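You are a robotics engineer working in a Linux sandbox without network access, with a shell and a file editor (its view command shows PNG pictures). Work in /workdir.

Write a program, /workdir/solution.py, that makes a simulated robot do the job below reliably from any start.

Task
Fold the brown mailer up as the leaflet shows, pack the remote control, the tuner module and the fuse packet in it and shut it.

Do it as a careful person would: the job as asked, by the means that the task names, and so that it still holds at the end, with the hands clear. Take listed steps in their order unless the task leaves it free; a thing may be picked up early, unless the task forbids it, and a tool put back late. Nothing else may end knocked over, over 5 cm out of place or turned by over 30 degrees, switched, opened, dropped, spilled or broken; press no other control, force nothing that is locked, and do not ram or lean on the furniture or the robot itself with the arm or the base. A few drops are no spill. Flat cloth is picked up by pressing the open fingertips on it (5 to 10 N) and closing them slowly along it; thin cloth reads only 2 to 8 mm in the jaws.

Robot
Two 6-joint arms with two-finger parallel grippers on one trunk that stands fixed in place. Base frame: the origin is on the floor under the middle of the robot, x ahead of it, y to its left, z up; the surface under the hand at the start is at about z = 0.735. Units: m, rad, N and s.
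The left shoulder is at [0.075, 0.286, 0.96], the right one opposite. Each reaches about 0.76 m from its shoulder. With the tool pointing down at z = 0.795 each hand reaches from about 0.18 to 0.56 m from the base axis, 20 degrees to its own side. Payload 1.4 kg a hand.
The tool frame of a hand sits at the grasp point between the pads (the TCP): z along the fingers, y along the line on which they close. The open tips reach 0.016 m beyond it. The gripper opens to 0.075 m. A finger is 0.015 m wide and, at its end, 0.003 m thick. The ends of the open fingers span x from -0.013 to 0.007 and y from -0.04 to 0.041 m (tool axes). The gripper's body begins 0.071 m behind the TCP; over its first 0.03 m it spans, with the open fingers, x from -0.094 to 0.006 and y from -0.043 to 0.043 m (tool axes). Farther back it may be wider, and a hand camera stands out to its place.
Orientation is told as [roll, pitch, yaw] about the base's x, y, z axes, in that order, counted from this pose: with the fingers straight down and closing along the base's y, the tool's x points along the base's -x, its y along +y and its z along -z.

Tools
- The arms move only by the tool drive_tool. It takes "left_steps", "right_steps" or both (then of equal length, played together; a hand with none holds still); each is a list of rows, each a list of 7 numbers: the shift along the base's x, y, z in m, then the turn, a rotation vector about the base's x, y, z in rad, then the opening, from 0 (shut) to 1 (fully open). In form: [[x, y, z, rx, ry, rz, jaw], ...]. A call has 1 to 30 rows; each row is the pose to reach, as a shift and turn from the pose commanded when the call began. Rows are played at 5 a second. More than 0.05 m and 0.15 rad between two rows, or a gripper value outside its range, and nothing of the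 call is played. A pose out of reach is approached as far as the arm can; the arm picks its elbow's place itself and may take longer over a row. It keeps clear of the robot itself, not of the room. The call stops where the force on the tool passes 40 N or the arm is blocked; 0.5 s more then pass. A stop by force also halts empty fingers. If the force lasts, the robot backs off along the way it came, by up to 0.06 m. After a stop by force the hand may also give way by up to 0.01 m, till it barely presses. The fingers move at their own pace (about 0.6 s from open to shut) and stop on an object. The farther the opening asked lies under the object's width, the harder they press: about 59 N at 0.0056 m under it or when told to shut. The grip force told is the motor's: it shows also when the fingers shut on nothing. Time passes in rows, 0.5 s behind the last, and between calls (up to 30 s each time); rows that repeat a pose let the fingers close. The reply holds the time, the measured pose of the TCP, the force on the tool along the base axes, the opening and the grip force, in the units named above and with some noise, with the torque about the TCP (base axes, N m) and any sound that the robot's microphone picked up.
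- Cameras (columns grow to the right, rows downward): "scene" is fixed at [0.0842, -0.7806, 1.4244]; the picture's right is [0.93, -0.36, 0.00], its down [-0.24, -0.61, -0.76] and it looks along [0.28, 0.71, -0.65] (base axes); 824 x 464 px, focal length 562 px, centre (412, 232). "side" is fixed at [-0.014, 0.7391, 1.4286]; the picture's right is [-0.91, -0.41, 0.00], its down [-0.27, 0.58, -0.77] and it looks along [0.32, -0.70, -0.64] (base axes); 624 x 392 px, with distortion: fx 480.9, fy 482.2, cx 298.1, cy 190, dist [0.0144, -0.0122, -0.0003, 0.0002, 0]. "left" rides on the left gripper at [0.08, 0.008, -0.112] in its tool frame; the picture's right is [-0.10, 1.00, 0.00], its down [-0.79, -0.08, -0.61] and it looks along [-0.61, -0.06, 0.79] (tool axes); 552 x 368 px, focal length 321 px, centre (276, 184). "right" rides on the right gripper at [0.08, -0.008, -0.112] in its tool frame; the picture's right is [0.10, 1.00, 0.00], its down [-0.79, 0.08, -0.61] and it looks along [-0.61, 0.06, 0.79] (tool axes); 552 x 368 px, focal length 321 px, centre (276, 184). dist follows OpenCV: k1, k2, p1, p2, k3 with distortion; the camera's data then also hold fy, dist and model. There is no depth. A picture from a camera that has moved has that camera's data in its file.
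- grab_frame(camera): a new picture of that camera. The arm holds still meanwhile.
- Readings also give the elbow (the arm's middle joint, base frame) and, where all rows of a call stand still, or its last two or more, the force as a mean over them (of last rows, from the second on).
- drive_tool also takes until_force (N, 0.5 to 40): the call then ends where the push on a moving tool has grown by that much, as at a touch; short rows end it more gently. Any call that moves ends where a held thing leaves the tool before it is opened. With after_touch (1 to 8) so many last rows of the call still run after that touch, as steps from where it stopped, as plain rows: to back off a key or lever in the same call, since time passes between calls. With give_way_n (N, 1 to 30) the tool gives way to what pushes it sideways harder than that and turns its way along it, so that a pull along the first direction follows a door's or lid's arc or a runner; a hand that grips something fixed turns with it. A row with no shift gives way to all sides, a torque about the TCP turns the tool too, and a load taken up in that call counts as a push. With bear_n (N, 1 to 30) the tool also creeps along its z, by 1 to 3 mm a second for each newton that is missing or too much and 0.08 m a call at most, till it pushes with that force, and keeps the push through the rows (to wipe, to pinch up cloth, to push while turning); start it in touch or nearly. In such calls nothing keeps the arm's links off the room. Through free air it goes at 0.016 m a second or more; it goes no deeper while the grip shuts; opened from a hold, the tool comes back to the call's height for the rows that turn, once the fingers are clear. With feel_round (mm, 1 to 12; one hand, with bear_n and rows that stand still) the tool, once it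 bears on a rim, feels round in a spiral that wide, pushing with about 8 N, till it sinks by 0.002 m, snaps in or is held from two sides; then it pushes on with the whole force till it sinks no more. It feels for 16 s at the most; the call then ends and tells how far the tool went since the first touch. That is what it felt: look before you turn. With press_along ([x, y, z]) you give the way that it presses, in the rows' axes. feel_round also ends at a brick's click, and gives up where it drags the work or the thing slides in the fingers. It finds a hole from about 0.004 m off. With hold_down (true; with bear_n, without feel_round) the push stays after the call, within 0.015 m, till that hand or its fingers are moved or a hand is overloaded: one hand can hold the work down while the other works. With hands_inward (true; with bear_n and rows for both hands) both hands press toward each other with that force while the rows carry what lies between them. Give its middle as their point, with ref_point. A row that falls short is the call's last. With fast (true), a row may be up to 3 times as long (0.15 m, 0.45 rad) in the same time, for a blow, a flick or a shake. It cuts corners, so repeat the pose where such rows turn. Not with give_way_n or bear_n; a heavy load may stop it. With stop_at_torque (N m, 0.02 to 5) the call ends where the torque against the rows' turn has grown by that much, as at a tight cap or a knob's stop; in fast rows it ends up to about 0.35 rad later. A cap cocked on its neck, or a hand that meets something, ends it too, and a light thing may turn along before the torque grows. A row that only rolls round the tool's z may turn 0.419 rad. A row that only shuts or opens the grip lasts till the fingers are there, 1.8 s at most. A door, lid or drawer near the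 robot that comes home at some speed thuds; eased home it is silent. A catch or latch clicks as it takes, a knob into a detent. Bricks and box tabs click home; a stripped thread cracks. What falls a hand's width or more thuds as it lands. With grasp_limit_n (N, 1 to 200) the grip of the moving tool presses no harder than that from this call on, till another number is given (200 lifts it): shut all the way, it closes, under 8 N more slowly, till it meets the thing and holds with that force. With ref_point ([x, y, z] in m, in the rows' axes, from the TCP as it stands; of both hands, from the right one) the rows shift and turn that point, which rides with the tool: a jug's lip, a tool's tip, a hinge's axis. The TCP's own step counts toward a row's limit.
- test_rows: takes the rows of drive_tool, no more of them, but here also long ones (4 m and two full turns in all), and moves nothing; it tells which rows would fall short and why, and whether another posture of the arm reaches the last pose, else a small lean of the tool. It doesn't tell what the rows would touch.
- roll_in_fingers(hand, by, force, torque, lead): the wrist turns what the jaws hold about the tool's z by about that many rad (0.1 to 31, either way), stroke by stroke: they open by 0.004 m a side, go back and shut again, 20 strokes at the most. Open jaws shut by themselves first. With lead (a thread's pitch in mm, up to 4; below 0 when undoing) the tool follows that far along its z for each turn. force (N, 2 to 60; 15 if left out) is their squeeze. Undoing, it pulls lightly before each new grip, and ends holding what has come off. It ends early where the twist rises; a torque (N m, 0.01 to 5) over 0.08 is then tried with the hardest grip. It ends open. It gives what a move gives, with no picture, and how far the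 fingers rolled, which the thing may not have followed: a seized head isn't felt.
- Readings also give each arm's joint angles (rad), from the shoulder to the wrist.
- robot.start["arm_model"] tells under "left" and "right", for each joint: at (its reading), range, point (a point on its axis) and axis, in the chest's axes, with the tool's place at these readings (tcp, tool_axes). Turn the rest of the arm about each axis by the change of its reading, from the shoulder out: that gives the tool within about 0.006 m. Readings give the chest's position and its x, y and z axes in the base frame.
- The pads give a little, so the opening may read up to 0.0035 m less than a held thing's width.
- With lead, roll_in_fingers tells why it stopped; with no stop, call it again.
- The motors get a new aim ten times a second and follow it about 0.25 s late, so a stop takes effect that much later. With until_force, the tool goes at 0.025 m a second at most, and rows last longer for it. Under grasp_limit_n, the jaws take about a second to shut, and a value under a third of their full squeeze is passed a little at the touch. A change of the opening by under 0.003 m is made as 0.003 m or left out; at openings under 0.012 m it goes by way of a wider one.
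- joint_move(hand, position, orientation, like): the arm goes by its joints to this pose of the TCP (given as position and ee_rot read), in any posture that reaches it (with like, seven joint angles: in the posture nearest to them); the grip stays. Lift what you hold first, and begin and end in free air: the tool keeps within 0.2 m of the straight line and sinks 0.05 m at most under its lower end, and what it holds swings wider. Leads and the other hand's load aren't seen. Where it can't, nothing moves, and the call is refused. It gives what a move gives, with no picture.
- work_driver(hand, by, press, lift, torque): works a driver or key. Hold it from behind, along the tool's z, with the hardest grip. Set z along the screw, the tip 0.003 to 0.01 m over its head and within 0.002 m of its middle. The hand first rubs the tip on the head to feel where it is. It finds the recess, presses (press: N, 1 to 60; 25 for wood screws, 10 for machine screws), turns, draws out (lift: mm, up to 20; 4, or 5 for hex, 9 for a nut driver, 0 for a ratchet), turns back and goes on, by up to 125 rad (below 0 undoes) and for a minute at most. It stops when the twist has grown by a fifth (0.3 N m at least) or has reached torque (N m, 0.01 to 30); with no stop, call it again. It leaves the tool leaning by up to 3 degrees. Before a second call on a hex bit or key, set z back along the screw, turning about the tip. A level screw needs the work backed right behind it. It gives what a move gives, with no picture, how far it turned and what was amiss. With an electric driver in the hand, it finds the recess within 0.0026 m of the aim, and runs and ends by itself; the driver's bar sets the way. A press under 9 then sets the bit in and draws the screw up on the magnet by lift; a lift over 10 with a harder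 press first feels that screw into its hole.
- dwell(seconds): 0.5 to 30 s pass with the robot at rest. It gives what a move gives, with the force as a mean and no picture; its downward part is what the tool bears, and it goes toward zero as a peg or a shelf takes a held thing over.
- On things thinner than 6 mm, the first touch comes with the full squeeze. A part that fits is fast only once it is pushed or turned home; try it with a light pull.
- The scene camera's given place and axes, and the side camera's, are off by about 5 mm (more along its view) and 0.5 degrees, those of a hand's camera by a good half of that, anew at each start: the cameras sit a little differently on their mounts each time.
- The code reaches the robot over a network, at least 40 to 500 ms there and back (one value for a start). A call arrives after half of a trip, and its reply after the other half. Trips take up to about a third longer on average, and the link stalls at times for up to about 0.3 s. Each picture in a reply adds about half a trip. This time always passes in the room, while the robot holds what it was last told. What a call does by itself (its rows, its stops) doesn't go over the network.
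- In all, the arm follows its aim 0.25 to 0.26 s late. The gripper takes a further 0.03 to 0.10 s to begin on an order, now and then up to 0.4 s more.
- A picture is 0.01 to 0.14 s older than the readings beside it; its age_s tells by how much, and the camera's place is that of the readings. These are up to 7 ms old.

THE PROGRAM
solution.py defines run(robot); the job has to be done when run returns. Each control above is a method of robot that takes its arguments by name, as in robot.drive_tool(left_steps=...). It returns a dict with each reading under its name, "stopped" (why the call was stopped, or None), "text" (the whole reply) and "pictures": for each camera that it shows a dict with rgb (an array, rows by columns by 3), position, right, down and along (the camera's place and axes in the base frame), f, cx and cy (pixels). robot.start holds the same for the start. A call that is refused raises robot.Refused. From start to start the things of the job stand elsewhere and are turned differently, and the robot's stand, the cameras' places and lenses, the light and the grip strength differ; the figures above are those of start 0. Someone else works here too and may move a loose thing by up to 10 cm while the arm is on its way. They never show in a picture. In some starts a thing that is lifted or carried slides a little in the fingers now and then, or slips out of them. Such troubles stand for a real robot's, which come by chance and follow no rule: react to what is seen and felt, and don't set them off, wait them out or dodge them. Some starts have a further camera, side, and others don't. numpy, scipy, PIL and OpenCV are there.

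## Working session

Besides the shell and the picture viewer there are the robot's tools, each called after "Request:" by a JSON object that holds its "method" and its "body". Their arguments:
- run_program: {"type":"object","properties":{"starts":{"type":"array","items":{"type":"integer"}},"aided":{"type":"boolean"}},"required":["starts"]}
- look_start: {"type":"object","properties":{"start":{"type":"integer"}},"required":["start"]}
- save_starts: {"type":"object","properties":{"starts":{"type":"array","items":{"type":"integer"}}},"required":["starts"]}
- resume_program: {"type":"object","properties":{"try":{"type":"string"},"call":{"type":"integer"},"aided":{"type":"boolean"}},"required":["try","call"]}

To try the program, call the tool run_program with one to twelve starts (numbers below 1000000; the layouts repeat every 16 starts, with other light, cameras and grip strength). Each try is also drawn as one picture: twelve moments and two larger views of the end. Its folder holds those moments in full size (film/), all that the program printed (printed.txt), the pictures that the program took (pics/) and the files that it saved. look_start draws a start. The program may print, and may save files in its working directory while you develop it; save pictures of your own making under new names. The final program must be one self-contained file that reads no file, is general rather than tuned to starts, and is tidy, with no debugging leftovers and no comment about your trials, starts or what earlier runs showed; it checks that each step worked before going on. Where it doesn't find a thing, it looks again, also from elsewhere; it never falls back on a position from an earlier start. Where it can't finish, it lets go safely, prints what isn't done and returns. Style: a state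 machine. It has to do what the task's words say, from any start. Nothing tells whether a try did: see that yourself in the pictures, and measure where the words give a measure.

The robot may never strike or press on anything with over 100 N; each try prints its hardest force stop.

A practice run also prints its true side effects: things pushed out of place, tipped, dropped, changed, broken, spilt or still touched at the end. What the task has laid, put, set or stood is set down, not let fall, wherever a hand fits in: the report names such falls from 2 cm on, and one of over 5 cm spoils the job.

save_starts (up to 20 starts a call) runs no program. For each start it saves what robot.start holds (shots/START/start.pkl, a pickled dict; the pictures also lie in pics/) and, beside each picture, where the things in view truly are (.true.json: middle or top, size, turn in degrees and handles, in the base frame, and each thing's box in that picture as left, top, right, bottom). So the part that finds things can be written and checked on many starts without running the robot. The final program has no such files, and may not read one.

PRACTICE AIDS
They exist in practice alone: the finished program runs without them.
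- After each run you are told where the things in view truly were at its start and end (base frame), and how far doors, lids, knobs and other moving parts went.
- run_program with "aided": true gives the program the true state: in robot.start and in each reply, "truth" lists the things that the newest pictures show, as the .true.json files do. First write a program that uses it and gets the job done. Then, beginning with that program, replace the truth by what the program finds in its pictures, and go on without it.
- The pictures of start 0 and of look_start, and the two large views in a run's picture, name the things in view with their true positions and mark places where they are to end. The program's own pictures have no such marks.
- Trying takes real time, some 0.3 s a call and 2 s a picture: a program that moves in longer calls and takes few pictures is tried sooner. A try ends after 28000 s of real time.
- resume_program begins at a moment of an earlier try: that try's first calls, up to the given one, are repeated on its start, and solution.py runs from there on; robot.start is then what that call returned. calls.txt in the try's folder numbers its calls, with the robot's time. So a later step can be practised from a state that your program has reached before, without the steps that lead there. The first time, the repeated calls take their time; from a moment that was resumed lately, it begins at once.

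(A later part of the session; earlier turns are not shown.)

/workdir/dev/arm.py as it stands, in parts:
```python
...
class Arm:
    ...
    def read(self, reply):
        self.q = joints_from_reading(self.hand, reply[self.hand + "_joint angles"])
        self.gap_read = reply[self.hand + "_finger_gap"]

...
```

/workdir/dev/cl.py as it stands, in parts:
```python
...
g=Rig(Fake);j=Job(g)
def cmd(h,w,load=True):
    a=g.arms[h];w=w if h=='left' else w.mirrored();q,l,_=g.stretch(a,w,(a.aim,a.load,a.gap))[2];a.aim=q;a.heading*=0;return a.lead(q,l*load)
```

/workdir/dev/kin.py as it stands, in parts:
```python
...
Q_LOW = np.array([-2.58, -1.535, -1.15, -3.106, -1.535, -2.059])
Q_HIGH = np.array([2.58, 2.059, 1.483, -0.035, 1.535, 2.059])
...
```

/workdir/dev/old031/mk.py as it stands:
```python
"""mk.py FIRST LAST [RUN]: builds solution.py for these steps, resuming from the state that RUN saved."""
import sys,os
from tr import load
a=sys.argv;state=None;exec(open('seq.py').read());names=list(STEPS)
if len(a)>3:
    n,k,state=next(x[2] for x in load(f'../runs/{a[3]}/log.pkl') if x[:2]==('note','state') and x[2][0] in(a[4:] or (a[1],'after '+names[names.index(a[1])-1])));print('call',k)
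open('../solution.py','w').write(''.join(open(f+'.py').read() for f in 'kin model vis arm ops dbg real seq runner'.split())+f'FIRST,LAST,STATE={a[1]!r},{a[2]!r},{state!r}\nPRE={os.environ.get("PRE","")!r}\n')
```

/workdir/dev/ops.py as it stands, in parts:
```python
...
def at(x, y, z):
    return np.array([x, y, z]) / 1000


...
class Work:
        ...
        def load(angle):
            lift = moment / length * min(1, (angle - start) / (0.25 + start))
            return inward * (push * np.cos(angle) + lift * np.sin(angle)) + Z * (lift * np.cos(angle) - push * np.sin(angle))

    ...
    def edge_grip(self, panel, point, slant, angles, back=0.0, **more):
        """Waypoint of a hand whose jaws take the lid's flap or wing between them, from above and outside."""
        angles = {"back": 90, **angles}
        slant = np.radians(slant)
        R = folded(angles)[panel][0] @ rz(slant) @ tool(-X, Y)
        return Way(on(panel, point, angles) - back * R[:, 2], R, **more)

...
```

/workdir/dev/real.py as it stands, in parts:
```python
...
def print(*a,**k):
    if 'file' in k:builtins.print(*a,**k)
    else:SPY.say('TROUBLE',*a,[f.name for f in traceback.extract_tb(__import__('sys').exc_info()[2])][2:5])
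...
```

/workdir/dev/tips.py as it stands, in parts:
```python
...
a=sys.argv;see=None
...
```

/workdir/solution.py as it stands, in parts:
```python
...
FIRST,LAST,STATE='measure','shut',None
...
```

```bash
cd /workdir/dev; cat lg.sh; echo ---; cat mk.py; echo ---; cat tips.py; echo ---; cat mv.py; echo ---; cat dbg.py; echo ---; cat real.py; ls /workdir/runs | tail -12
```

```text
# lg.sh RUN [lines] [pattern]: compact logs of all starts of a run
for d in /workdir/runs/$(echo $1 | sed 's/s/_start/; s/^[0-9]*$/&*/'); do echo "-- $(basename $d)"; sed -E 's/\(the readings.*//; s/; the commanded pose is now the measured one//; s/stopped in //; s/the force on the tool passed its limit at//; s/the held thing left the tool/left/' $d/log.txt | grep -v '==' | grep -vE '^[0-9]+ [a-z_]+ \([^)]*\) $' | grep -E "${3:-.}" | tail -n ${2:-99} | cut -c1-220; done
---
"""mk.py FIRST LAST [RUN [K]]: builds solution.py for these states, resuming from the Kth start of FIRST in RUN. mk.py final: the real one."""
import sys,os
from tr import load
a=sys.argv;state=None;parts=''.join(open(f+'.py').read() for f in 'kin model vis fit things arm ops job'.split())
if len(a)>3:
    n,k,state=[x[2] for x in load('../runs/%s/log.pkl'%a[3].replace('s','_start')) if x[:2]==('note','state') and x[2][0]==a[1]][int(a[4]) if len(a)>4 else 0];print('call',k)
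if a[1]!='final':parts+=open('dbg.py').read()+open('real.py').read()+f'FIRST,LAST,STATE={a[1]!r},{a[2]!r},{state!r}\nPRE={os.environ.get("PRE","")!r}\n'
compile(parts,'solution','exec');open('../solution.py','w').write(parts)
---
"""tips.py RUN t0 t1 [names]: calibrated fingertips in the box frame at each call."""
from tr import *
np.set_printoptions(precision=0)
S={'front':'front wall','back':'back wall','lid':'lid','flap':'tuck flap'}
for h in('left','right'):S.update({h[0]+k:h+' '+v for k,v in dict(fe='front ear',be='back ear',w='lid wing',o='outer wall',t='wall top',i='inner wall').items()})
a=sys.argv;see=None
for n,k,r in load('../runs/'+a[1].replace('s','_start')+'/log.pkl'):
    if n=='note' and k=='see':see=r
    if n=='drive_tool' and float(a[2])<=r['t']<=float(a[3]):
        o=np.array([*see['pose'][:2],.746]);B=rz(see['pose'][2]);T={t['name'].replace('brown mailer ',''):t for t in r['truth']};print('%.0f'%r['t'],end=' ')
        for h in HANDS:
          if h+'_steps' in k:
            e=see['arms'][h][2];p,R=fk(h,joints_from_reading(h,r[h+'_joint angles'])+e[:6]);p=B.T@(p+e[6:9]+.015*R[:,2]-o);R=B.T@R
            print(h[0],'(%.0f,%.0f,%.0f)'%tuple(p*1e3),'p%.0f o%.0f'%(np.degrees(np.arctan2(R[0,2],-R[2,2])),np.degrees(np.arctan2(-SIDE[h]*R[1,2],-R[2,2]))),'g%.0f'%(r[h+'_finger_gap']*1e3),'F%.0f,%.0f,%.0f'%tuple(r[h+'_contact_force']),end=' ')
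        print(*['%s=%.0f'%(x,T[S[x]]['now']) for x in a[4:] if S[x] in T],'stop'*bool(r['stopped']))
---
"""mv.py RUN:t ...: the pictures of the look nearest to these times, one row each."""
from tr import *
rows=[];C={}
for a in sys.argv[1:]:
    d,T=a.split(':');d=d.replace('s','_start');P=[];t=0
    for n,k,r in C.setdefault(d,load('../runs/'+d+'/log.pkl')):
        if n=='grab_frame':P.append((t,k['camera'],r['pictures'][k['camera']]['rgb']))
        elif n!='note':t=r.get('t') or t
    row=[]
    for cam in('scene','left','right'):
        t,c,im=min((p for p in P if p[1]==cam),key=lambda p:abs(p[0]+1.5-float(T)))
        im=cv2.resize(im[60:360,190:640] if cam=='scene' else im,(420,280),interpolation=cv2.INTER_AREA)[...,::-1];im=np.clip(im*(215/np.percentile(im,97)),0,255).astype(np.uint8).copy();cv2.putText(im,'%s %.0f %s'%(d[9:],t,c),(4,14),0,.5,(0,255,255),1);row.append(im)
    rows.append(np.hstack(row))
cv2.imwrite('../v.png',np.vstack(rows))
---


import pickle,time
SHORT={'front wall':'front','back wall':'back','lid':'lid','tuck flap':'flap'}
for h in HANDS: SHORT.update({h+' front ear':h+' front ear',h+' back ear':h+' back ear',h+' lid wing':h+' wing',h+' outer wall':h+' outer',h+' wall top':h+' top',h+' inner wall':h+' inner'})
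class Spy:
    """Development wrapper: logs every call with the truth."""
    verbose=False
    def __init__(s,robot,f=None):
        s._r=robot;s.start=robot.start;s.Refused=robot.Refused;s.f=f or open('log.txt','w');s.p=None if f else open('log.pkl','wb');s.T={};s.t=0;s.n=0;s._see(robot.start);s.shown={}
        s._d('start',{},robot.start)
    def _d(s,*x):
        if s.p: pickle.dump(x,s.p);s.p.flush()
    def _see(s,r):
        s.fresh={SHORT.get(t['name'].replace('brown mailer ',''),t['name']):t for t in r.get('truth',[])};s.T.update(s.fresh);s.t=r.get('t',s.t)
    def __getattr__(s,n):
        def f(**k):
            s.n+=1;r=getattr(s._r,n)(**k);s._see(r);s._d(n,k,r)
            if n not in('grab_frame','test_rows'):
                ex=[l for l in r['text'].split('\n') if not l.startswith(('t:','left_','right_','chest','stop')) and 'allow a turn' not in l]
                if s.verbose: s.say('   ',s.angles(),*[h[0]+mm(np.array(r[h+'_contact_force'])/1e3)+'%.0f'%(r[h+'_finger_gap']*1e3) for h in HANDS])
                if ex or r['stopped']: s.say('!',r['stopped'] or '',*ex)
            return r
        return f
    def say(s,*a): print('%.0f'%s.t,*a,file=s.f,flush=True)
    def dump(s,tag,x): s._d('note',tag,x)
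    def angles(s):
        o=[]
        for k,t in s.T.items():
            if 'now' in t and abs(t['now']-s.shown.get(k,0))>2.5: s.shown[k]=t['now'];o.append((''.join(w[0] for w in k.split()) if ' ' in k else k)+'=%.0f'%t['now'])
        return ' '.join(o)
    def pose(s): b=s.T['brown mailer'];return np.array([*b['centre'][:2],np.radians((b['yaw']+180)%180-90)])
def mm(v): return '('+','.join('%.0f'%(x*1e3) for x in v)+')'
def note(g,tag):
    r=g.robot;p=r.pose();b=r.T['brown mailer']
    r.say(tag,*[h[0]+mm(g.at(h)[0]-g.at(h,True)[0])+'F()' for h in HANDS],mm([*p[:2],b['centre'][2]-.747]),'%.0f'%np.degrees(p[2]),r.angles())
---


import inspect,traceback,base64,builtins
class Stop(Exception):pass
def short(k):return ''.join(w[0] for w in k.split()) if ' ' in k else k
_Fit=Fit
def Fit(views,expected,spread):
    cams=[(v.name,v.C,v.R,v.grey) for v in views];f=_Fit(views,expected,spread);r=SPY;g=RIG
    if AIDED:r.dwell(seconds=.5)
    st=[x.function for x in inspect.stack()[2:4]];true=f.figures.copy()
    if AIDED:
        if not hasattr(g,'offset'):g.offset=g.pose-r.pose()
        p=r.pose()+g.offset;true=np.array([p[0]*1e3,p[1]*1e3,np.degrees(p[2])]+[r.fresh[k]['now'] if k in r.fresh else f.figures[i+3] for i,k in enumerate(FIGURES[3:])])
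    else:r.T.update({k:{'now':a} for k,a in zip(FIGURES[3:],true[3:])})
    e=f.figures-true
    r.say(st[0],'(%.0f,%.0f,%.0f)'%tuple(true[:3]),r.angles(),*['q%.2f'%f.quality]*int(f.quality<.68),*['?%s%+.0f'%(short(FIGURES[k]),e[k]) for k in range(19) if abs(e[k])>(3.5,3.5,1.5,3,5)[min(k,4)]])
    r.dump('see',dict(tag=st[0],fresh=list(r.fresh),true=true,expected=expected,spread=spread,got=f.figures,cams=cams,arms={h:(a.q,a.heading,a.errors,a.gap_read) for h,a in g.arms.items()},pose=np.array([*true[:2]/1e3,np.radians(true[2])])))
    return f
_look=Rig.look
def look(s,c):v=_look(s,c);v.name=c;return v
Rig.look=look
_find=find_thing
def find_thing(views,name,centre,reach):
    f=_find(views,name,centre,reach);t=SPY.T.get(name)
    SPY.dump('find',dict(name=name,centre=centre,reach=reach,cams=[(v.name,v.C,v.R,v.grey,np.packbits(v.free>.5)) for v in views],got=f))
    SPY.say('find',name[:4],reach,f and (mm(f[0][:2]-t['centre'][:2]-RIG.offset[:2])+'%.0f'%((np.degrees(f[1])-t['yaw'])%180-90) if t else '')+' at'+mm(f[0][:2]-RIG.pose[:2]));return f
def print(*a,**k):
    if 'file' in k:builtins.print(*a,**k)
    else:SPY.say('TROUBLE',*a,[f.name for f in traceback.extract_tb(__import__('sys').exc_info()[2])][2:5])
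def run(robot):
    global SPY,RIG,AIDED
    r=SPY=Spy(robot);AIDED='truth' in robot.start
    if STATE:
        g=RIG=Rig.__new__(Rig);g.robot=r;j=Job(g);A,G,JJ,r.T,r.n=pickle.loads(base64.b64decode(STATE));g.__dict__.update(G);j.__dict__.update(JJ);g.arms={};r.angles()
        for h in HANDS:g.arms[h]=Arm.__new__(Arm);g.arms[h].__dict__.update(A[h])
    else:g=RIG=Rig(r);j=Job(g)
    names=list(STATES)
    def wrap(n,f):
        def state(s):
            r.dump('state',(n,r.n,base64.b64encode(pickle.dumps(({h:a.__dict__ for h,a in g.arms.items()},{k:v for k,v in g.__dict__.items() if k not in('robot','arms')},{k:v for k,v in j.__dict__.items() if k not in('rig','go')},r.T,r.n))).decode()))
            if n=='place_blank':r.say('cal',[(len(a.sights),round(a.misfit)) for a in g.arms.values()],list(g.greys)[2:])
            if names.index(n)>names.index(LAST):raise Stop
            r.say('==',n,r.n);return f(s)
        return state
    exec(PRE,globals(),dict(r=r,g=g,j=j))
    for n in names:setattr(Job,n,wrap(n,getattr(Job,n)))
    try:r.say('END',j.work(FIRST))
    except Stop:r.say('END stop')
    except Exception:r.say('CRASH',traceback.format_exc()[-500:])
031_start31
032_start18
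033_start32
033_start33
033_start34
033_start35
033_start36
033_start37
033_start38
033_start39
033_start40
033_start41
```

```bash
cd /workdir/dev; sh lg.sh 033s40 200 | cut -c1-260 | tail -60
```

```text
-- 033_start40
23 cal [(5, 8), (5, 15)] ['scene', 'side']
45 back_ear (352,12,0) lbe=23
62 back_ear (353,12,0) lbe=91
78 pry_side (353,12,0) lt=3 li=24
104 back_ear (353,12,0) rbe=20
120 back_ear (353,12,0) rbe=92
136 pry_side (353,12,0) ri=22 rt=6
161 front_wall (353,12,0) front=8
175 front_wall (353,12,0) front=24
190 overfold_front (353,12,1) front=76
204 front_ears_in (353,12,1) front=86
219 front_ear (355,11,0) lfe=92
226 front_ears_in (355,9,0) front=71
233 front_ears_in (354,9,0) front=86
248 front_ear (355,10,0) rfe=94
255 first_side (353,11,0) lfe=72 front=76 ?lfe+20
299 raise_back (407,11,-2) back=89 rbe=85 ?lfe+19
313 first_side (407,11,-2) front=91 lbe=80 rfe=89 rbe=88
328 lift_side (407,12,-2) front=86 ?front+4
338 ! row 8 (left hand): left
345 ! row 22 (left hand): left
368 !  heard: click, click
377 second_side (407,11,-2) lo=90 lfe=90 lt=91 front=89 li=89 lbe=90 rfe=76
401 ! row 9 (right hand): left
408 ! row 22 (right hand): left
421 !  heard: click, click
432 release (408,11,-2) ri=90 rt=90 ro=90 rfe=90
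432 find remo 0.68 (2,-6)0 at(6,377)
439 find remo 0.13 (-3,2)0 at(2,385)
460 find remo 0.07 (-2,0)2 at(6,-1)
460 find tune 0.68 (-2,5)1 at(163,-283)
472 find tune 0.13 None
472 find tune 0.15 (0,7)-2 at(101,-347)
475 find tune 0.13 None
475 find tune 0.15 (-6,20)2 at(94,-334)
501 find tune 0.07 (-3,-13)-1 at(1,9)
501 find fuse 0.68 (-2,4)1 at(-54,-348)
512 find fuse 0.13 (-6,-1)-0 at(-58,-353)
535 find fuse 0.07 (-2,-1)-3 at(2,-4)
554 crease_flap (402,13,-3) flap=34
580 crease_wings (397,13,-2) rw=51 lw=50
596 flatten_wings (400,13,-2) rw=92 lw=90
604 tuck (401,13,-2) lid=44 flap=59 ?flap+46
607 TROUBLE shutting the lid: the flap did not bend far enough ['shut', 'tuck']
609 TROUBLE shutting the lid: the left hand does not reach [0.47  0.169 1.07 ] ['park', 'move', 'stretch']
611 TROUBLE shutting the lid: the left hand does not reach [0.47  0.169 1.07 ] ['park', 'move', 'stretch']
613 TROUBLE shutting the lid: the left hand does not reach [0.47  0.169 1.07 ] ['park', 'move', 'stretch']
613 END shut
```

```bash
cd /workdir/dev; sh lg.sh 033 200 'tuck|\?|q0|press_lid|flatten' | cut -c1-150
```

```text
-- 033_start32
283 first_side (371,-14,0) front=76 rfe=76 ?rfe+15
312 raise_back (406,-11,1) lbe=87 back=88 rbe=88 ?rfe+15
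326 first_side (406,-11,1) lfe=87 front=90 rbe=78 ?lfe+8
341 lift_side (406,-11,1) front=87 ri=19 ?front+3 ?lfe+8
588 flatten_wings (401,-8,2) front=90 lw=92 rw=90
596 tuck (401,-8,2) back=91 lid=6 flap=124
613 tuck (400,-9,1) lid=91 flap=88
-- 033_start33
371 front_ear (392,-96,-3) rfe=93 ?li-5
403 front_ear (394,-96,-3) lfe=96 ?li-5
412 first_side (393,-97,-3) rfe=83 front=75 ?li-6
473 first_side (407,-95,1) rfe=73 lfe=89 front=90 ?lfe+8 ?li-6
489 lift_side (407,-96,0) ro=4 front=86 ?lfe+9
793 flatten_wings (394,-26,0) rw=90 lw=91
801 tuck (394,-26,0) lid=30 flap=89 ?flap+34
804 TROUBLE shutting the lid: the flap did not bend far enough ['shut', 'tuck']
-- 033_start34
474 raise_back (399,-71,4) lfe=128 rbe=89 lbe=85 back=88 ?lfe-32
489 first_side (399,-71,4) lfe=89 rfe=75 front=91 rbe=83 lbe=89 ?lfe+7
504 lift_side (399,-73,4) front=88 ?lfe+7
552 lift_side (399,-72,4) lo=3 li=21 ?front+5
767 flatten_wings (392,-25,0) rw=91 lw=92
775 tuck (392,-25,0) lid=37 flap=62 ?flap+57
778 TROUBLE shutting the lid: the flap did not bend far enough ['shut', 'tuck']
-- 033_start35
217 overfold_front (353,116,1) front=76 ?rbe+5
280 first_side (352,115,0) lfe=80 front=74 ?lfe+9
338 raise_back (409,116,0) lbe=87 back=89 rbe=87 ?lfe+8
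370 lift_side (409,117,0) lo=4 front=86 q0.67 ?li+8
416 lift_side (410,116,0)  ?front+3
-- 033_start36
268 first_side (357,-16,1) front=74 rfe=76 ?rfe+18
312 raise_back (409,-15,1) lbe=87 back=88 rbe=89 ?rfe+18
326 first_side (409,-15,1) lfe=88 front=91 rbe=84 ?lfe+9
340 lift_side (409,-15,1) front=88 ro=3 ri=20 ?lfe+9
610 flatten_wings (408,-14,0) lw=91 rw=92
610 TROUBLE shutting the lid: the right hand does not reach [ 0.471 -0.148  0.984] ['shut', 'tuck', 'go']
618 TROUBLE shutting the lid: the right hand does not reach [ 0.472 -0.148  0.984] ['shut', 'tuck', 'go']
626 TROUBLE shutting the lid: the right hand does not reach [ 0.471 -0.148  0.984] ['shut', 'tuck', 'go']
633 TROUBLE shutting the lid: the right hand does not reach [ 0.472 -0.149  0.984] ['shut', 'tuck', 'go']
-- 033_start37
125 back_ear (386,-24,0) lbe=92 ?lbe+6
140 pry_side (386,-24,0) lt=4 li=22 ?lbe+5
150 front_up (386,-24,0)  ?lbe+5
164 front_wall (386,-24,0) front=9 ?lbe+6
178 front_wall (387,-24,0) front=26 ?lbe+6
192 overfold_front (387,-24,0) front=76 ?lbe+6
252 first_side (387,-24,0) front=70 rfe=73 ?li-6 ?rfe+20
280 raise_back (404,-24,0) lbe=88 back=88 rbe=87 ?rfe+19
293 first_side (404,-24,0) lfe=88 front=89 rbe=76 ?lfe+5 ?li-5
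307 lift_side (403,-24,0) front=84 ro=3 ?front+4 ?lfe+6
539 flatten_wings (400,-26,-1) lw=90 rw=91
546 tuck (400,-26,-1) lid=6 flap=126
562 tuck (400,-26,-1) back=91 lid=91 flap=88
-- 033_start38
336 first_side (358,-56,3) front=70 rfe=84 ?rfe+6
368 raise_back (407,-54,-1) ro=3 rbe=86 lbe=88 back=87 ?rfe+6
400 lift_side (407,-54,-1)  ?lfe+6
453 lift_side (406,-54,0) front=88 ?front+5
701 flatten_wings (397,-27,-2) lw=92 rw=92
710 tuck (398,-27,-2) back=91 lid=34 ?flap+84
714 TROUBLE shutting the lid: the flap did not bend far enough ['shut', 'tuck']
-- 033_start39
307 front_ear (390,-19,-1) lfe=95 ?li-5
315 first_side (388,-19,-1) rfe=78 front=77 ?li-6 ?rfe+12
344 raise_back (406,-20,1) rbe=88 lbe=87 back=88 ?rfe+12
360 first_side (407,-20,1) lfe=88 rfe=73 front=91 rbe=79 ?lfe+8
376 lift_side (407,-20,2) front=87 ?lfe+9
641 flatten_wings (403,-21,3) lw=90 rw=91
649 tuck (403,-21,3) lid=9 flap=124
668 tuck (403,-22,2) back=91 lid=91 flap=88
-- 033_start40
255 first_side (353,11,0) lfe=72 front=76 ?lfe+20
299 raise_back (407,11,-2) back=89 rbe=85 ?lfe+19
328 lift_side (407,12,-2) front=86 ?front+4
596 flatten_wings (400,13,-2) rw=92 lw=90
604 tuck (401,13,-2) lid=44 flap=59 ?flap+46
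607 TROUBLE shutting the lid: the flap did not bend far enough ['shut', 'tuck']
-- 033_start41
109 back_ear (389,-18,-1) lbe=18 ?ri-5
124 back_ear (389,-18,-1) lbe=24 ?ri-6
139 back_ear (389,-18,-1) lbe=93 ?ri-6
155 pry_side (388,-18,-1) li=23 ?ri-6
166 front_up (388,-18,-1)  ?ri-6
179 front_wall (389,-18,-1) front=12 ?ri-6
193 front_wall (389,-18,-1) front=29 ?ri-7
208 overfold_front (389,-18,-1) front=76 ?ri-7
214 front_ears_in (389,-18,-1)  ?ri-5
237 front_ear (389,-17,0) rfe=96 ?ri-5
244 front_ears_in (389,-16,0) front=72 ?ri-5
251 front_ears_in (389,-18,0) front=86 ?ri-6
265 front_ear (389,-19,0) lfe=92 ?ri-6
271 first_side (390,-20,0) rfe=76 front=73 ?rfe+19 ?ri-6
298 raise_back (405,-20,1) lbe=87 back=88 ?rfe+19
326 lift_side (407,-19,1)  ?front+3 ?lfe+6
557 flatten_wings (402,-22,-1) rw=90 lw=91
564 tuck (403,-21,-1) lid=37 ?flap+85
568 TROUBLE shutting the lid: the flap did not bend far enough ['shut', 'tuck']
```

```bash
cd /workdir/dev; for s in 40 41 38 37 32; do echo $s; T=$(grep -m1 ' tuck ' ../runs/033_start$s/log.txt | cut -d' ' -f1); python3 tips.py 033s$s $((T-9)) $((T+3)) lid flap; done; python3 mv.py 033s40:604
```

```text
40
601 l (-1,27,153) p-6 o30 g43 F-1,-0,6 lid=44 flap=62 
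607 l (63,136,239) p-0 o32 g58 F-3,1,-2 lid=23 flap=34 
41
562 r (14,-26,160) p-2 o31 g43 F-1,-1,8 lid=37 flap=34 
38
706 r (18,-25,162) p-1 o31 g43 F-0,-1,8 lid=34 flap=35 
37
544 r (28,-23,151) p0 o31 g43 F3,1,4 lid=6 flap=126 
32
593 r (27,-25,151) p-0 o30 g42 F2,1,5 lid=6 flap=124 
```

View /workdir/v.png

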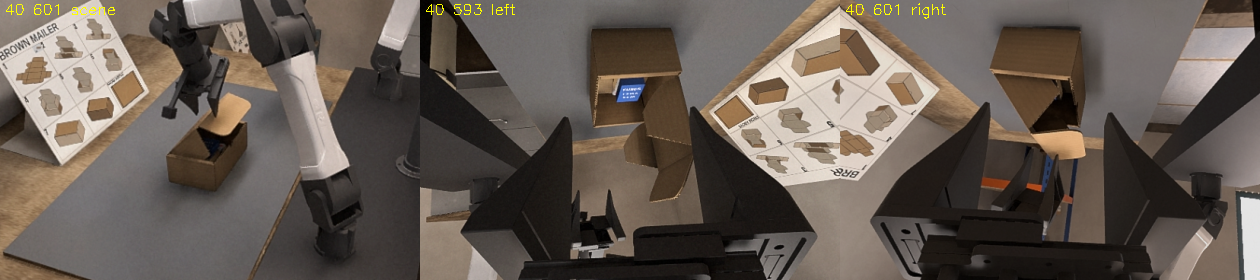

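```bash
cd /workdir/dev; PRE="globals().update(MOST_ROWS=2,TRIES=1)" python3 mk.py shut shut 033s41
```

```text
call 320
```

Request:
{"method": "resume_program", "body": {"try": "033_start41", "call": 320, "aided": true}}

```text
start 41: the program ran to its end; ended at 579 s after 22 calls; force stops 0; side effects: none; picture: runs/034_start41/film.png
truly, at the start (base frame, m): brown mailer middle [0.417, -0.02, 0.747], turned -90.0 degrees; remote control middle [0.446, 0.368, 0.754], turned -163.0 degrees; brown mailer inside top [0.421, -0.02, 0.749], turned -90.0 degrees; tuner module middle [0.62, -0.247, 0.754], turned -112.0 degrees; fuse packet middle [0.543, -0.434, 0.754], turned 12.0 degrees; brown mailer left front ear middle [0.326, 0.1, 0.747], turned to -0.0 degrees (shut 90.0, open 0.0); brown mailer right front ear middle [0.326, -0.14, 0.747], turned to -0.0 degrees (shut 90.0, open 0.0); brown mailer right inner wall middle [0.417, -0.231, 0.747], turned to -0.0 degrees (shut 90.0, open 0.0); brown mailer right wall top middle [0.417, -0.193, 0.747], turned to -0.0 degrees (shut 90.0, open 0.0); brown mailer front wall middle [0.325, -0.02, 0.747], turned to 0.0 degrees (shut 90.0, open 0.0); brown mailer right outer wall middle [0.417, -0.154, 0.747], turned to 0.0 degrees (shut 90.0, open 0.0); brown mailer left outer wall middle [0.417, 0.114, 0.747], turned to 0.0 degrees (shut 90.0, open 0.0); brown mailer left wall top middle [0.417, 0.153, 0.747], turned to -0.0 degrees (shut 90.0, open 0.0); brown mailer right back ear middle [0.508, -0.14, 0.747], turned to 0.0 degrees (shut 90.0, open 0.0); brown mailer left inner wall middle [0.417, 0.191, 0.747], turned to -0.0 degrees (shut 90.0, open 0.0); brown mailer left back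 ear middle [0.508, 0.1, 0.747], turned to 0.0 degrees (shut 90.0, open 0.0)
truly, at the end (base frame, m): brown mailer middle [0.475, -0.103, 0.747], turned -73.0 degrees; remote control middle [0.438, -0.097, 0.757], turned -163.0 degrees; brown mailer inside top [0.479, -0.102, 0.749], turned -73.0 degrees; tuner module middle [0.444, -0.096, 0.773], turned 16.0 degrees; fuse packet middle [0.447, -0.1, 0.789], turned -163.0 degrees; brown mailer tuck flap middle [0.481, -0.101, 0.946], turned to 33.4 degrees (shut 90.0, open 0.0); brown mailer right lid wing middle [0.518, -0.181, 0.865], turned to 89.5 degrees (shut 90.0, open 0.0); brown mailer lid middle [0.517, -0.09, 0.872], turned to 15.0 degrees (shut 90.0, open 0.0); brown mailer right wall top middle [0.503, -0.194, 0.819], turned to 88.2 degrees (shut 90.0, open 0.0); brown mailer left lid wing middle [0.467, -0.014, 0.865], turned to 90.6 degrees (shut 90.0, open 0.0); brown mailer right inner wall middle [0.502, -0.19, 0.784], turned to 91.2 degrees (shut 90.0, open 0.0); brown mailer right outer wall middle [0.504, -0.197, 0.783], turned to 89.6 degrees (shut 90.0, open 0.0); brown mailer front wall middle [0.421, -0.119, 0.783], turned to 89.5 degrees (shut 90.0, open 0.0); brown mailer left wall top middle [0.448, -0.012, 0.819], turned to 88.8 degrees (shut 90.0, open 0.0); brown mailer back wall middle [0.53, -0.086, 0.783], turned to 89.4 degrees (shut 90.0, open 0.0); brown mailer left inner wall middle [0.449, -0.015, 0.784], turned to 90.6 degrees (shut 90.0, open 0.0)
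truly, parts that move: brown mailer left front ear turns from 90 (shut) to 0 (open) degrees: -0 at the start, -1.8 to 172 on the way, 89.5 at the end; brown mailer right front ear turns from 90 (shut) to 0 (open) degrees: -0 at the start, -1.8 to 172 on the way, 89.5 at the end; brown mailer right inner wall turns from 90 (shut) to 0 (open) degrees: -0 at the start, -0 to 123.3 on the way, 91.2 at the end; brown mailer right wall top turns from 90 (shut) to 0 (open) degrees: -0 at the start, -0.1 to 90.6 on the way, 88.2 at the end; brown mailer front wall turns from 90 (shut) to 0 (open) degrees: 0 at the start, 0 to 135.5 on the way, 89.5 at the end; brown mailer right outer wall turns from 90 (shut) to 0 (open) degrees: 0 at the start, 0 to 90.4 on the way, 89.6 at the end; brown mailer left outer wall turns from 90 (shut) to 0 (open) degrees: 0 at the start, 0 to 90.4 on the way, 89.6 at the end; brown mailer left wall top turns from 90 (shut) to 0 (open) degrees: -0 at the start, -0.1 to 91 on the way, 88.8 at the end
```

```bash
cd /workdir/dev; cat ../runs/034_start41/log.txt; python3 - <<'EOF'
import re
s=open('tips.py').read()
s=s.replace("a=sys.argv;see=None\nfor n,k,r in load('../runs/'+a[1].replace('s','_start')+'/log.pkl'):","a=sys.argv;L=load('../runs/'+a[1].replace('s','_start')+'/log.pkl');see=next(r for n,k,r in L if (n,k)==('note','see'))\nfor n,k,r in L:")
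open('tips.py','w').write(s)
EOF
python3 tips.py 034s41 0 1000 lid flap
```

```text
557 == shut 320
571 tuck (403,-22,-1) lid=39 ?flap+86
579 TROUBLE shutting the lid: the flap did not bend far enough ['shut', 'tuck']
579 END shut
558 r (13,-193,220) p6 o35 g61 F-2,-0,-1 flap=33 
560 r (53,-135,234) p-1 o32 g46 F-3,-1,-2 lid=-1 flap=33 
560 r (58,-86,233) p-0 o32 g46 F-3,-2,-2 lid=-1 flap=33 
562 r (64,-39,233) p0 o32 g46 F-3,-1,-2 lid=-1 flap=33 
563 r (59,-19,225) p0 o32 g49 F4,1,2 lid=2 flap=34 
564 r (45,-23,216) p1 o32 g52 F4,1,3 lid=6 flap=36 
565 r (49,-23,192) p2 o31 g64 F4,0,2 lid=14 flap=38 
566 r (45,-23,176) p2 o31 g66 F2,1,7 lid=23 flap=35 
567 r (24,-24,165) p-1 o31 g52 F0,-1,8 lid=33 flap=34 
568 r (14,-25,157) p-2 o30 g43 F-0,1,7 lid=38 flap=34 
569 r (14,-25,157) p-2 o30 g43 F1,1,6 lid=38 flap=34 
572 r (38,-24,167) p-0 o31 g70 F-3,-1,-1 lid=30 flap=34 
573 r (37,-22,189) p-1 o31 g70 F-1,-0,-2 lid=17 flap=34 
575 r (36,-22,205) p-2 o31 g64 F-4,0,-2 lid=14 flap=34 
576 r (44,-46,213) p-2 o31 g58 F3,1,0 lid=12 flap=34 
577 r (50,-93,225) p-1 o31 g58 F3,1,0 lid=18 flap=34 
578 r (60,-137,240) p0 o32 g58 F-2,-1,-2 lid=15 flap=33 
579 r (58,-137,240) p-0 o32 g58 F-2,-0,-2 lid=15 flap=33 
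```

```bash
cd /workdir/dev
cat cl.py; cat kin.py | sed -n 1,103p; cat model.py
```

```text
from sur import *
for f in('vis','fit','things','arm','ops','job','dbg'):exec(compile(open(f'/workdir/dev/{f}.py').read(),f,'exec'))
class Fake:start=pickle.load(open('/workdir/shots/0/start.pkl','rb'))
g=Rig(Fake);j=Job(g)
def cmd(h,w,load=True):
    a=g.arms[h];w=w if h=='left' else w.mirrored();q,l,_=g.stretch(a,w,(a.aim,a.load,a.gap))[2];a.aim=q;a.heading*=0;return a.lead(q,l*load)
import re

import cv2
import numpy as np
from scipy.spatial.transform import Rotation as Rot

HANDS = ("left", "right")
SIDE = {"left": 1.0, "right": -1.0}
DOWN = np.diag([-1.0, 1.0, -1.0])
WRIST_TO_TCP = np.array([0.044, 0.0, 0.1663])
Q_LOW = np.array([-2.58, -1.535, -1.15, -3.106, -1.535, -2.059])
Q_HIGH = np.array([2.58, 2.059, 1.483, -0.035, 1.535, 2.059])


def rx(a):
    c, s = np.cos(a), np.sin(a)
    return np.array([[1, 0, 0], [0, c, -s], [0, s, c]])


def ry(a):
    c, s = np.cos(a), np.sin(a)
    return np.array([[c, 0, s], [0, 1, 0], [-s, 0, c]])


def rz(a):
    c, s = np.cos(a), np.sin(a)
    return np.array([[c, -s, 0], [s, c, 0], [0, 0, 1]])


def rexp(v):
    return cv2.Rodrigues(np.asarray(v, float))[0]


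def rlog(R):
    v = np.array([R[2, 1] - R[1, 2], R[0, 2] - R[2, 0], R[1, 0] - R[0, 1]]) / 2
    sine = np.linalg.norm(v)
    return v * np.arctan2(sine, (np.trace(R) - 1) / 2) / sine if sine > 1e-12 else v


def unit(v):
    v = np.asarray(v, float)
    return v / np.linalg.norm(v)


def joints_from_reading(hand, a):
    s = SIDE[hand]
    return np.array([-s * a[0], a[1], a[3] - np.pi / 2, a[4] - np.pi / 2, s * (a[5] - np.pi / 2), s * a[6]])


def chain(hand, q):
    """Points and axes of the six joints, and the tool's position and axes."""
    R1 = rz(q[0])
    p1 = np.array([0.06, 0.3 * SIDE[hand], 0.96])
    p2 = p1 + 0.02 * R1[:, 0]
    p3 = p2 + R1 @ ry(q[1]) @ [0, 0, 0.264]
    p4 = p3 + R1 @ ry(q[1] + q[2]) @ [0.245, 0, 0.06]
    R4 = R1 @ ry(q[1] + q[2] + q[3])
    p5 = p4 - 0.074 * R4[:, 2]
    R5 = R4 @ rx(q[4])
    R = R5 @ rz(q[5]) @ DOWN
    axes = np.array([R1[:, 2], R1[:, 1], R1[:, 1], R1[:, 1], R4[:, 0], R5[:, 2]])
    return np.array([p1, p2, p3, p4, p5, p5]), axes, p5 + R @ WRIST_TO_TCP, R


def fk(hand, q):
    return chain(hand, q)[2:]


def ik(hand, p, R):
    """Joint angles for a TCP pose, or None where the arm is too short for it."""
    w = p - R @ WRIST_TO_TCP - [0.06, 0.3 * SIDE[hand], 0.96]
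    q1 = np.arctan2(w[1], w[0])
    M = rz(-q1) @ R @ DOWN
    q5 = -np.arcsin(np.clip(M[1, 2], -1, 1))
    pitch = np.arctan2(M[0, 2], M[2, 2])
    q6 = np.arctan2(M[1, 0], M[1, 1])
    r = np.hypot(w[0], w[1]) - 0.02 + 0.074 * np.sin(pitch)
    z = w[2] + 0.074 * np.cos(pitch)
    upper, fore, d = 0.264, np.hypot(0.245, 0.06), np.hypot(r, z)
    if not 0.1 < d < upper + fore - 0.002:
        return None
    bend = np.arccos((d * d - upper ** 2 - fore ** 2) / (2 * upper * fore))
    q2 = np.arctan2(r, z) - np.arctan2(fore * np.sin(bend), upper + fore * np.cos(bend))
    q3 = bend - np.arctan2(0.245, 0.06)
    return np.array([q1, q2, q3, pitch - q2 - q3, q5, q6])


def gravity_torque(points, axes, R):
    """Torque of the arm's own weight about each joint."""
    links = ((1.47, (points[1] + points[2]) / 2), (0.98, (points[2] + points[3]) / 2),
             (0.47, 0.3 * points[3] + 0.7 * points[4]), (0.9, points[4] + 0.06 * R[:, 2]))
    torque = np.zeros(6)
    for j in range(1, 5):
        lever = sum(m * (c - points[j]) for m, c in links[j - 1:])
        torque[j] = 9.81 * (lever[0] * axes[j, 1] - lever[1] * axes[j, 0])
    return torque


def tool(z, x):
    """Tool axes with the fingers along z and the camera's side toward x."""
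    z = unit(z)
    x = unit(np.asarray(x, float) - z * np.dot(x, z))
    return np.array([x, np.cross(z, x), z]).T


# ---------------------------------------------------------------- the mailer's panels
def cut_blank():
    """Each panel of the flat blank: its parent, a point and the axis of its crease, and its outline."""
    def whole(half):
        return half + [(x, -y) for x, y in half[::-1]]

    panels = {
        "base": (None, (0, 0), (0, 1), whole([(-56.5, 98), (56.5, 98)])),
        "front": ("base", (-56.5, 0), (0, 1), whole([(-116, 4), (-121, 9.5), (-127, 11), (-127, 95), (-56.5, 95)])),
        "back": ("base", (56.5, 0), (0, -1), whole([(56.5, 95), (127, 95)])),
        "lid": ("back", (127, 0), (0, -1), whole([(127, 87), (237, 87)])),
        "flap": ("lid", (237, 0), (0, -1), whole([(237, 83), (283, 83), (295, 78), (301, 65)]))}
    for hand, s in SIDE.items():
        ear = [(59, 95), (59, 143), (62, 146), (109, 146), (124, 121), (124, 95)]
        for name, parent, outline in (
                ("front ear", "front", [(-x, y) for x, y in ear[::-1]]),
                ("back ear", "back", ear),
                ("wing", "lid", [(129, 87), (131.5, 102), (138, 115), (155, 135), (176, 149), (207, 149), (230, 87)]),
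                ("outer", "base", [(-57, 98), (-57, 169), (57, 169), (57, 98)]),
                ("top", hand + " outer", [(-52.7, 169), (-52.7, 176), (52.7, 176), (52.7, 169)]),
                ("inner", hand + " top", [(-52.7, 176), (-50, 245), (50, 245), (52.7, 176)])):
            panels[f"{hand} {name}"] = (parent, (0, s * outline[0][1]), (s, 0), [(x, s * y) for x, y in outline][::int(s)])
    return {name: (parent, np.array([*point, 1.5]) / 1000, np.array([*axis, 0.0]),
                   np.array([(x, y, 1.5) for x, y in outline]) / 1000)
            for name, (parent, point, axis, outline) in panels.items()}


PANELS = cut_blank()


def folded(angles):
    """Turn and shift of each panel for these angles of the creases (degrees)."""
    frames = {None: (np.eye(3), np.zeros(3))}
    for name, (parent, point, axis, _) in PANELS.items():
        R, t = frames[parent]
        turn = rexp(axis * np.radians(angles.get(name, 0.0)))
        frames[name] = (R @ turn, t + R @ (point - turn @ point))
    return frames


def on(panel, point, angles):
    """Where a point of the flat blank gets to with its panel."""
    R, t = folded(angles)[panel]
    return R @ point + t
```

```bash
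cd /workdir/dev; grep -n "def clearance" -A28 sur.py; python3 - <<'EOF'
exec(open('cl.py').read())
np.set_printoptions(precision=2,suppress=True,linewidth=200)
for pose in ((.40,.02,0),(.40,-.02,0)):
  g.pose=np.array(pose)
  for slant in (50,60,70,80,90):
    o=[]
    for f in (0,40,74,95,110,125):
        w=j.edge_grip("flap", at(270, 45, 1.5), slant, {"flap": f})
        try:
            q=cmd('left',w); m=np.minimum(q-Q_LOW,Q_HIGH-q); o.append('%d:J%d %.2f'%(f,m.argmin()+1,m.min()))
        except Trouble: o.append('%d:--'%f)
    print(pose,slant,*o,sep='  ')
EOF
```

```text
42:def clearance(cmd):
43-    B={h:balls(h,cmd[h]) for h in HANDS};o={}
44-    for h,(P,r) in B.items():o[h+'-body']=min((np.hypot(np.maximum(P[:,0]-.14,0),np.maximum(abs(P[:,2]-.825)-.03,0))-r).min(),(np.hypot(P[:,0],P[:,1])-.06-r).min())
45-    (P,r),(Q,t)=B.values();o['arms']=(np.linalg.norm(P[:,None]-Q,axis=2)-r[:,None]-t).min()
46-    return o
47-class Sim:
48-    Refused=KeyError
49-    def __init__(s,n=0,mu=eval(os.environ.get('MU','(.75,.8,.75)')),k=float(os.environ.get('K',.6)),seed=0,click=.05,shift=None):
50-        T=layout(n);s.rng=np.random.default_rng(seed);s.k=k;s.click=click
51-        if shift is not None:
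52-            d=np.array(shift)-T['brown mailer']['centre'][:2]
53-            for t in T.values():
54-                if 'centre' in t:t['centre'][:2]=(t['centre'][:2]+d).tolist()
55-        s.m=m=mujoco.MjModel.from_xml_string(xml(T,mu));s.d=d=mujoco.MjData(m)
56-        s.start=pickle.load(open(f'/workdir/shots/{n%16}/start.pkl','rb'))
57-        s.qa={h:m.joint(h+'0').qposadr[0] for h in HANDS};s.va={h:m.joint(h+'0').dofadr[0] for h in HANDS};s.ua={'left':0,'right':7}
58-        s.cn=list(LONG);s.cq=np.array([m.joint(n).qposadr[0] for n in s.cn]);s.cv=np.array([m.joint(n).dofadr[0] for n in s.cn]);s.latched=set()
59-        s.cj=np.array([m.joint(n).id for n in s.cn]);s.peak=np.full(len(s.cn),.173)
60-        s.My=np.array([k*np.ptp(PANELS[n][3]@PANELS[n][2])*(2.9 if 'top' in n else 2.4) for n in s.cn]);m.dof_damping[s.cv]=.02*s.My
61-        s.cmd={};s.gap={};s.fr={h:1+.12*s.rng.standard_normal(6) for h in HANDS};s.frames=[];s.every=0;s.touch=set();s.views=[(-125,35,.55)];s.sound=''
62-        for h in HANDS:s.put(h,joints_from_reading(h,s.start[h+'_joint angles']),.075)
63-        s.hist=[];s.wait(.2);s.start.update(s.reply())
64-    def put(s,h,q,g):
65-        s.d.qpos[s.qa[h]:s.qa[h]+8]=[*q,g/2,g/2];s.d.ctrl[s.ua[h]:s.ua[h]+7]=[*q,g/2];s.cmd[h]=q;s.gap[h]=g;s.hist=[]
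66-    def setbox(s,ang,rest=None,pose=None):
67-        for n,a in ang.items():
68-            i=s.cq[s.cn.index(n)];s.d.qpos[i]=np.radians(a);s.m.qpos_spring[i]=np.radians((rest or {}).get(n,a));s.peak[s.cn.index(n)]=.173+s.m.qpos_spring[i]/.55
69-        if pose is not None:s.d.qpos[:7]=[pose[0],pose[1],.746,np.cos(pose[2]/2),0,0,np.sin(pose[2]/2)]
70-    def q(s,h):return s.d.qpos[s.qa[h]:s.qa[h]+6].copy()
(0.4, 0.02, 0)  50  0:J4 0.61  40:J3 0.78  74:J3 0.32  95:--  110:--  125:--
(0.4, 0.02, 0)  60  0:J5 0.54  40:J5 0.74  74:J4 0.32  95:--  110:--  125:--
(0.4, 0.02, 0)  70  0:J5 0.36  40:J5 0.51  74:J4 0.28  95:--  110:--  125:--
(0.4, 0.02, 0)  80  0:J5 0.20  40:J5 0.30  74:J4 0.24  95:--  110:--  125:--
(0.4, 0.02, 0)  90  0:J5 0.10  40:J5 0.12  74:J4 0.10  95:J4 0.01  110:J4 0.01  125:--
(0.4, -0.02, 0)  50  0:J4 0.69  40:J3 0.84  74:J4 0.39  95:--  110:--  125:--
(0.4, -0.02, 0)  60  0:J5 0.58  40:J3 0.78  74:J4 0.33  95:--  110:--  125:--
(0.4, -0.02, 0)  70  0:J5 0.42  40:J5 0.61  74:J4 0.28  95:--  110:--  125:--
(0.4, -0.02, 0)  80  0:J5 0.27  40:J5 0.40  74:J4 0.23  95:--  110:--  125:--
(0.4, -0.02, 0)  90  0:J5 0.20  40:J5 0.23  74:J4 0.12  95:J4 0.01  110:J4 0.01  125:--
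```

```bash
cd /workdir/dev; cat ed.py; cat many.sh; cat s2.py | head -60; python3 tips.py 033s41 505 525 lid flap
```

```text
"""put('name', text): replaces a method in ops.py, or adds it at the end."""
import re
def put(text,f='/workdir/dev/ops.py'):
    s=open(f).read()
    for m in re.split(r'(?m)^(?=    def )',text.strip('\n')+'\n')[1:]:
        name=re.match(r'    def (\w+)',m).group(1);m=m.rstrip('\n')+'\n'
        k=re.search(r'(?ms)^    def %s\(.*?(?=\n    def |\n\n\S|\Z)'%name,s)
        s=s[:k.start()]+m+s[k.end():] if k else s.rstrip('\n')+'\n\n'+m
    open(f,'w').write(s)
def sub(a,b,f='/workdir/dev/ops.py'):
    s=open(f).read();assert a in s,a;open(f,'w').write(s.replace(a,b))
# many.sh "layouts" first last lines
for n in $1; do echo $n; done | xargs -P2 -I{} sh -c "OMP_NUM_THREADS=1 FR=/tmp/f{}.pkl python3 s1.py {} $2 $3 > /tmp/o{} 2>&1"
for n in $1; do echo "-- $n"; sed -E 's/ l\([^)]*\)F\([^)]*\) r\([^)]*\)F\([^)]*\)//; s/TOUCH //; s/["{}'"'"']//g' /tmp/o$n | tail -n ${4:-99} | cut -c1-150; done
from st import *
exec(open(sys.argv[1]).read())
sim,g,j=setup(int(sys.argv[2]));j.offset=0
try: body(g.robot,g,j,int(sys.argv[3]))
finally: pickle.dump(sim.frames,open('/tmp/frames.pkl','wb'))
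510 r (16,-73,232) p35 o56 g30 F3,2,1 lid=1 flap=34 
512 r (-41,-191,242) p36 o56 g30 F2,-0,0 lid=1 flap=34 
514 r (-57,-237,183) p16 o36 g75 F-2,0,-1 lid=1 flap=34 
521 l (56,122,125) p0 o69 g2 F2,0,0 r (54,-120,125) p-0 o70 g2 F3,-2,2 lid=-1 flap=34 
```

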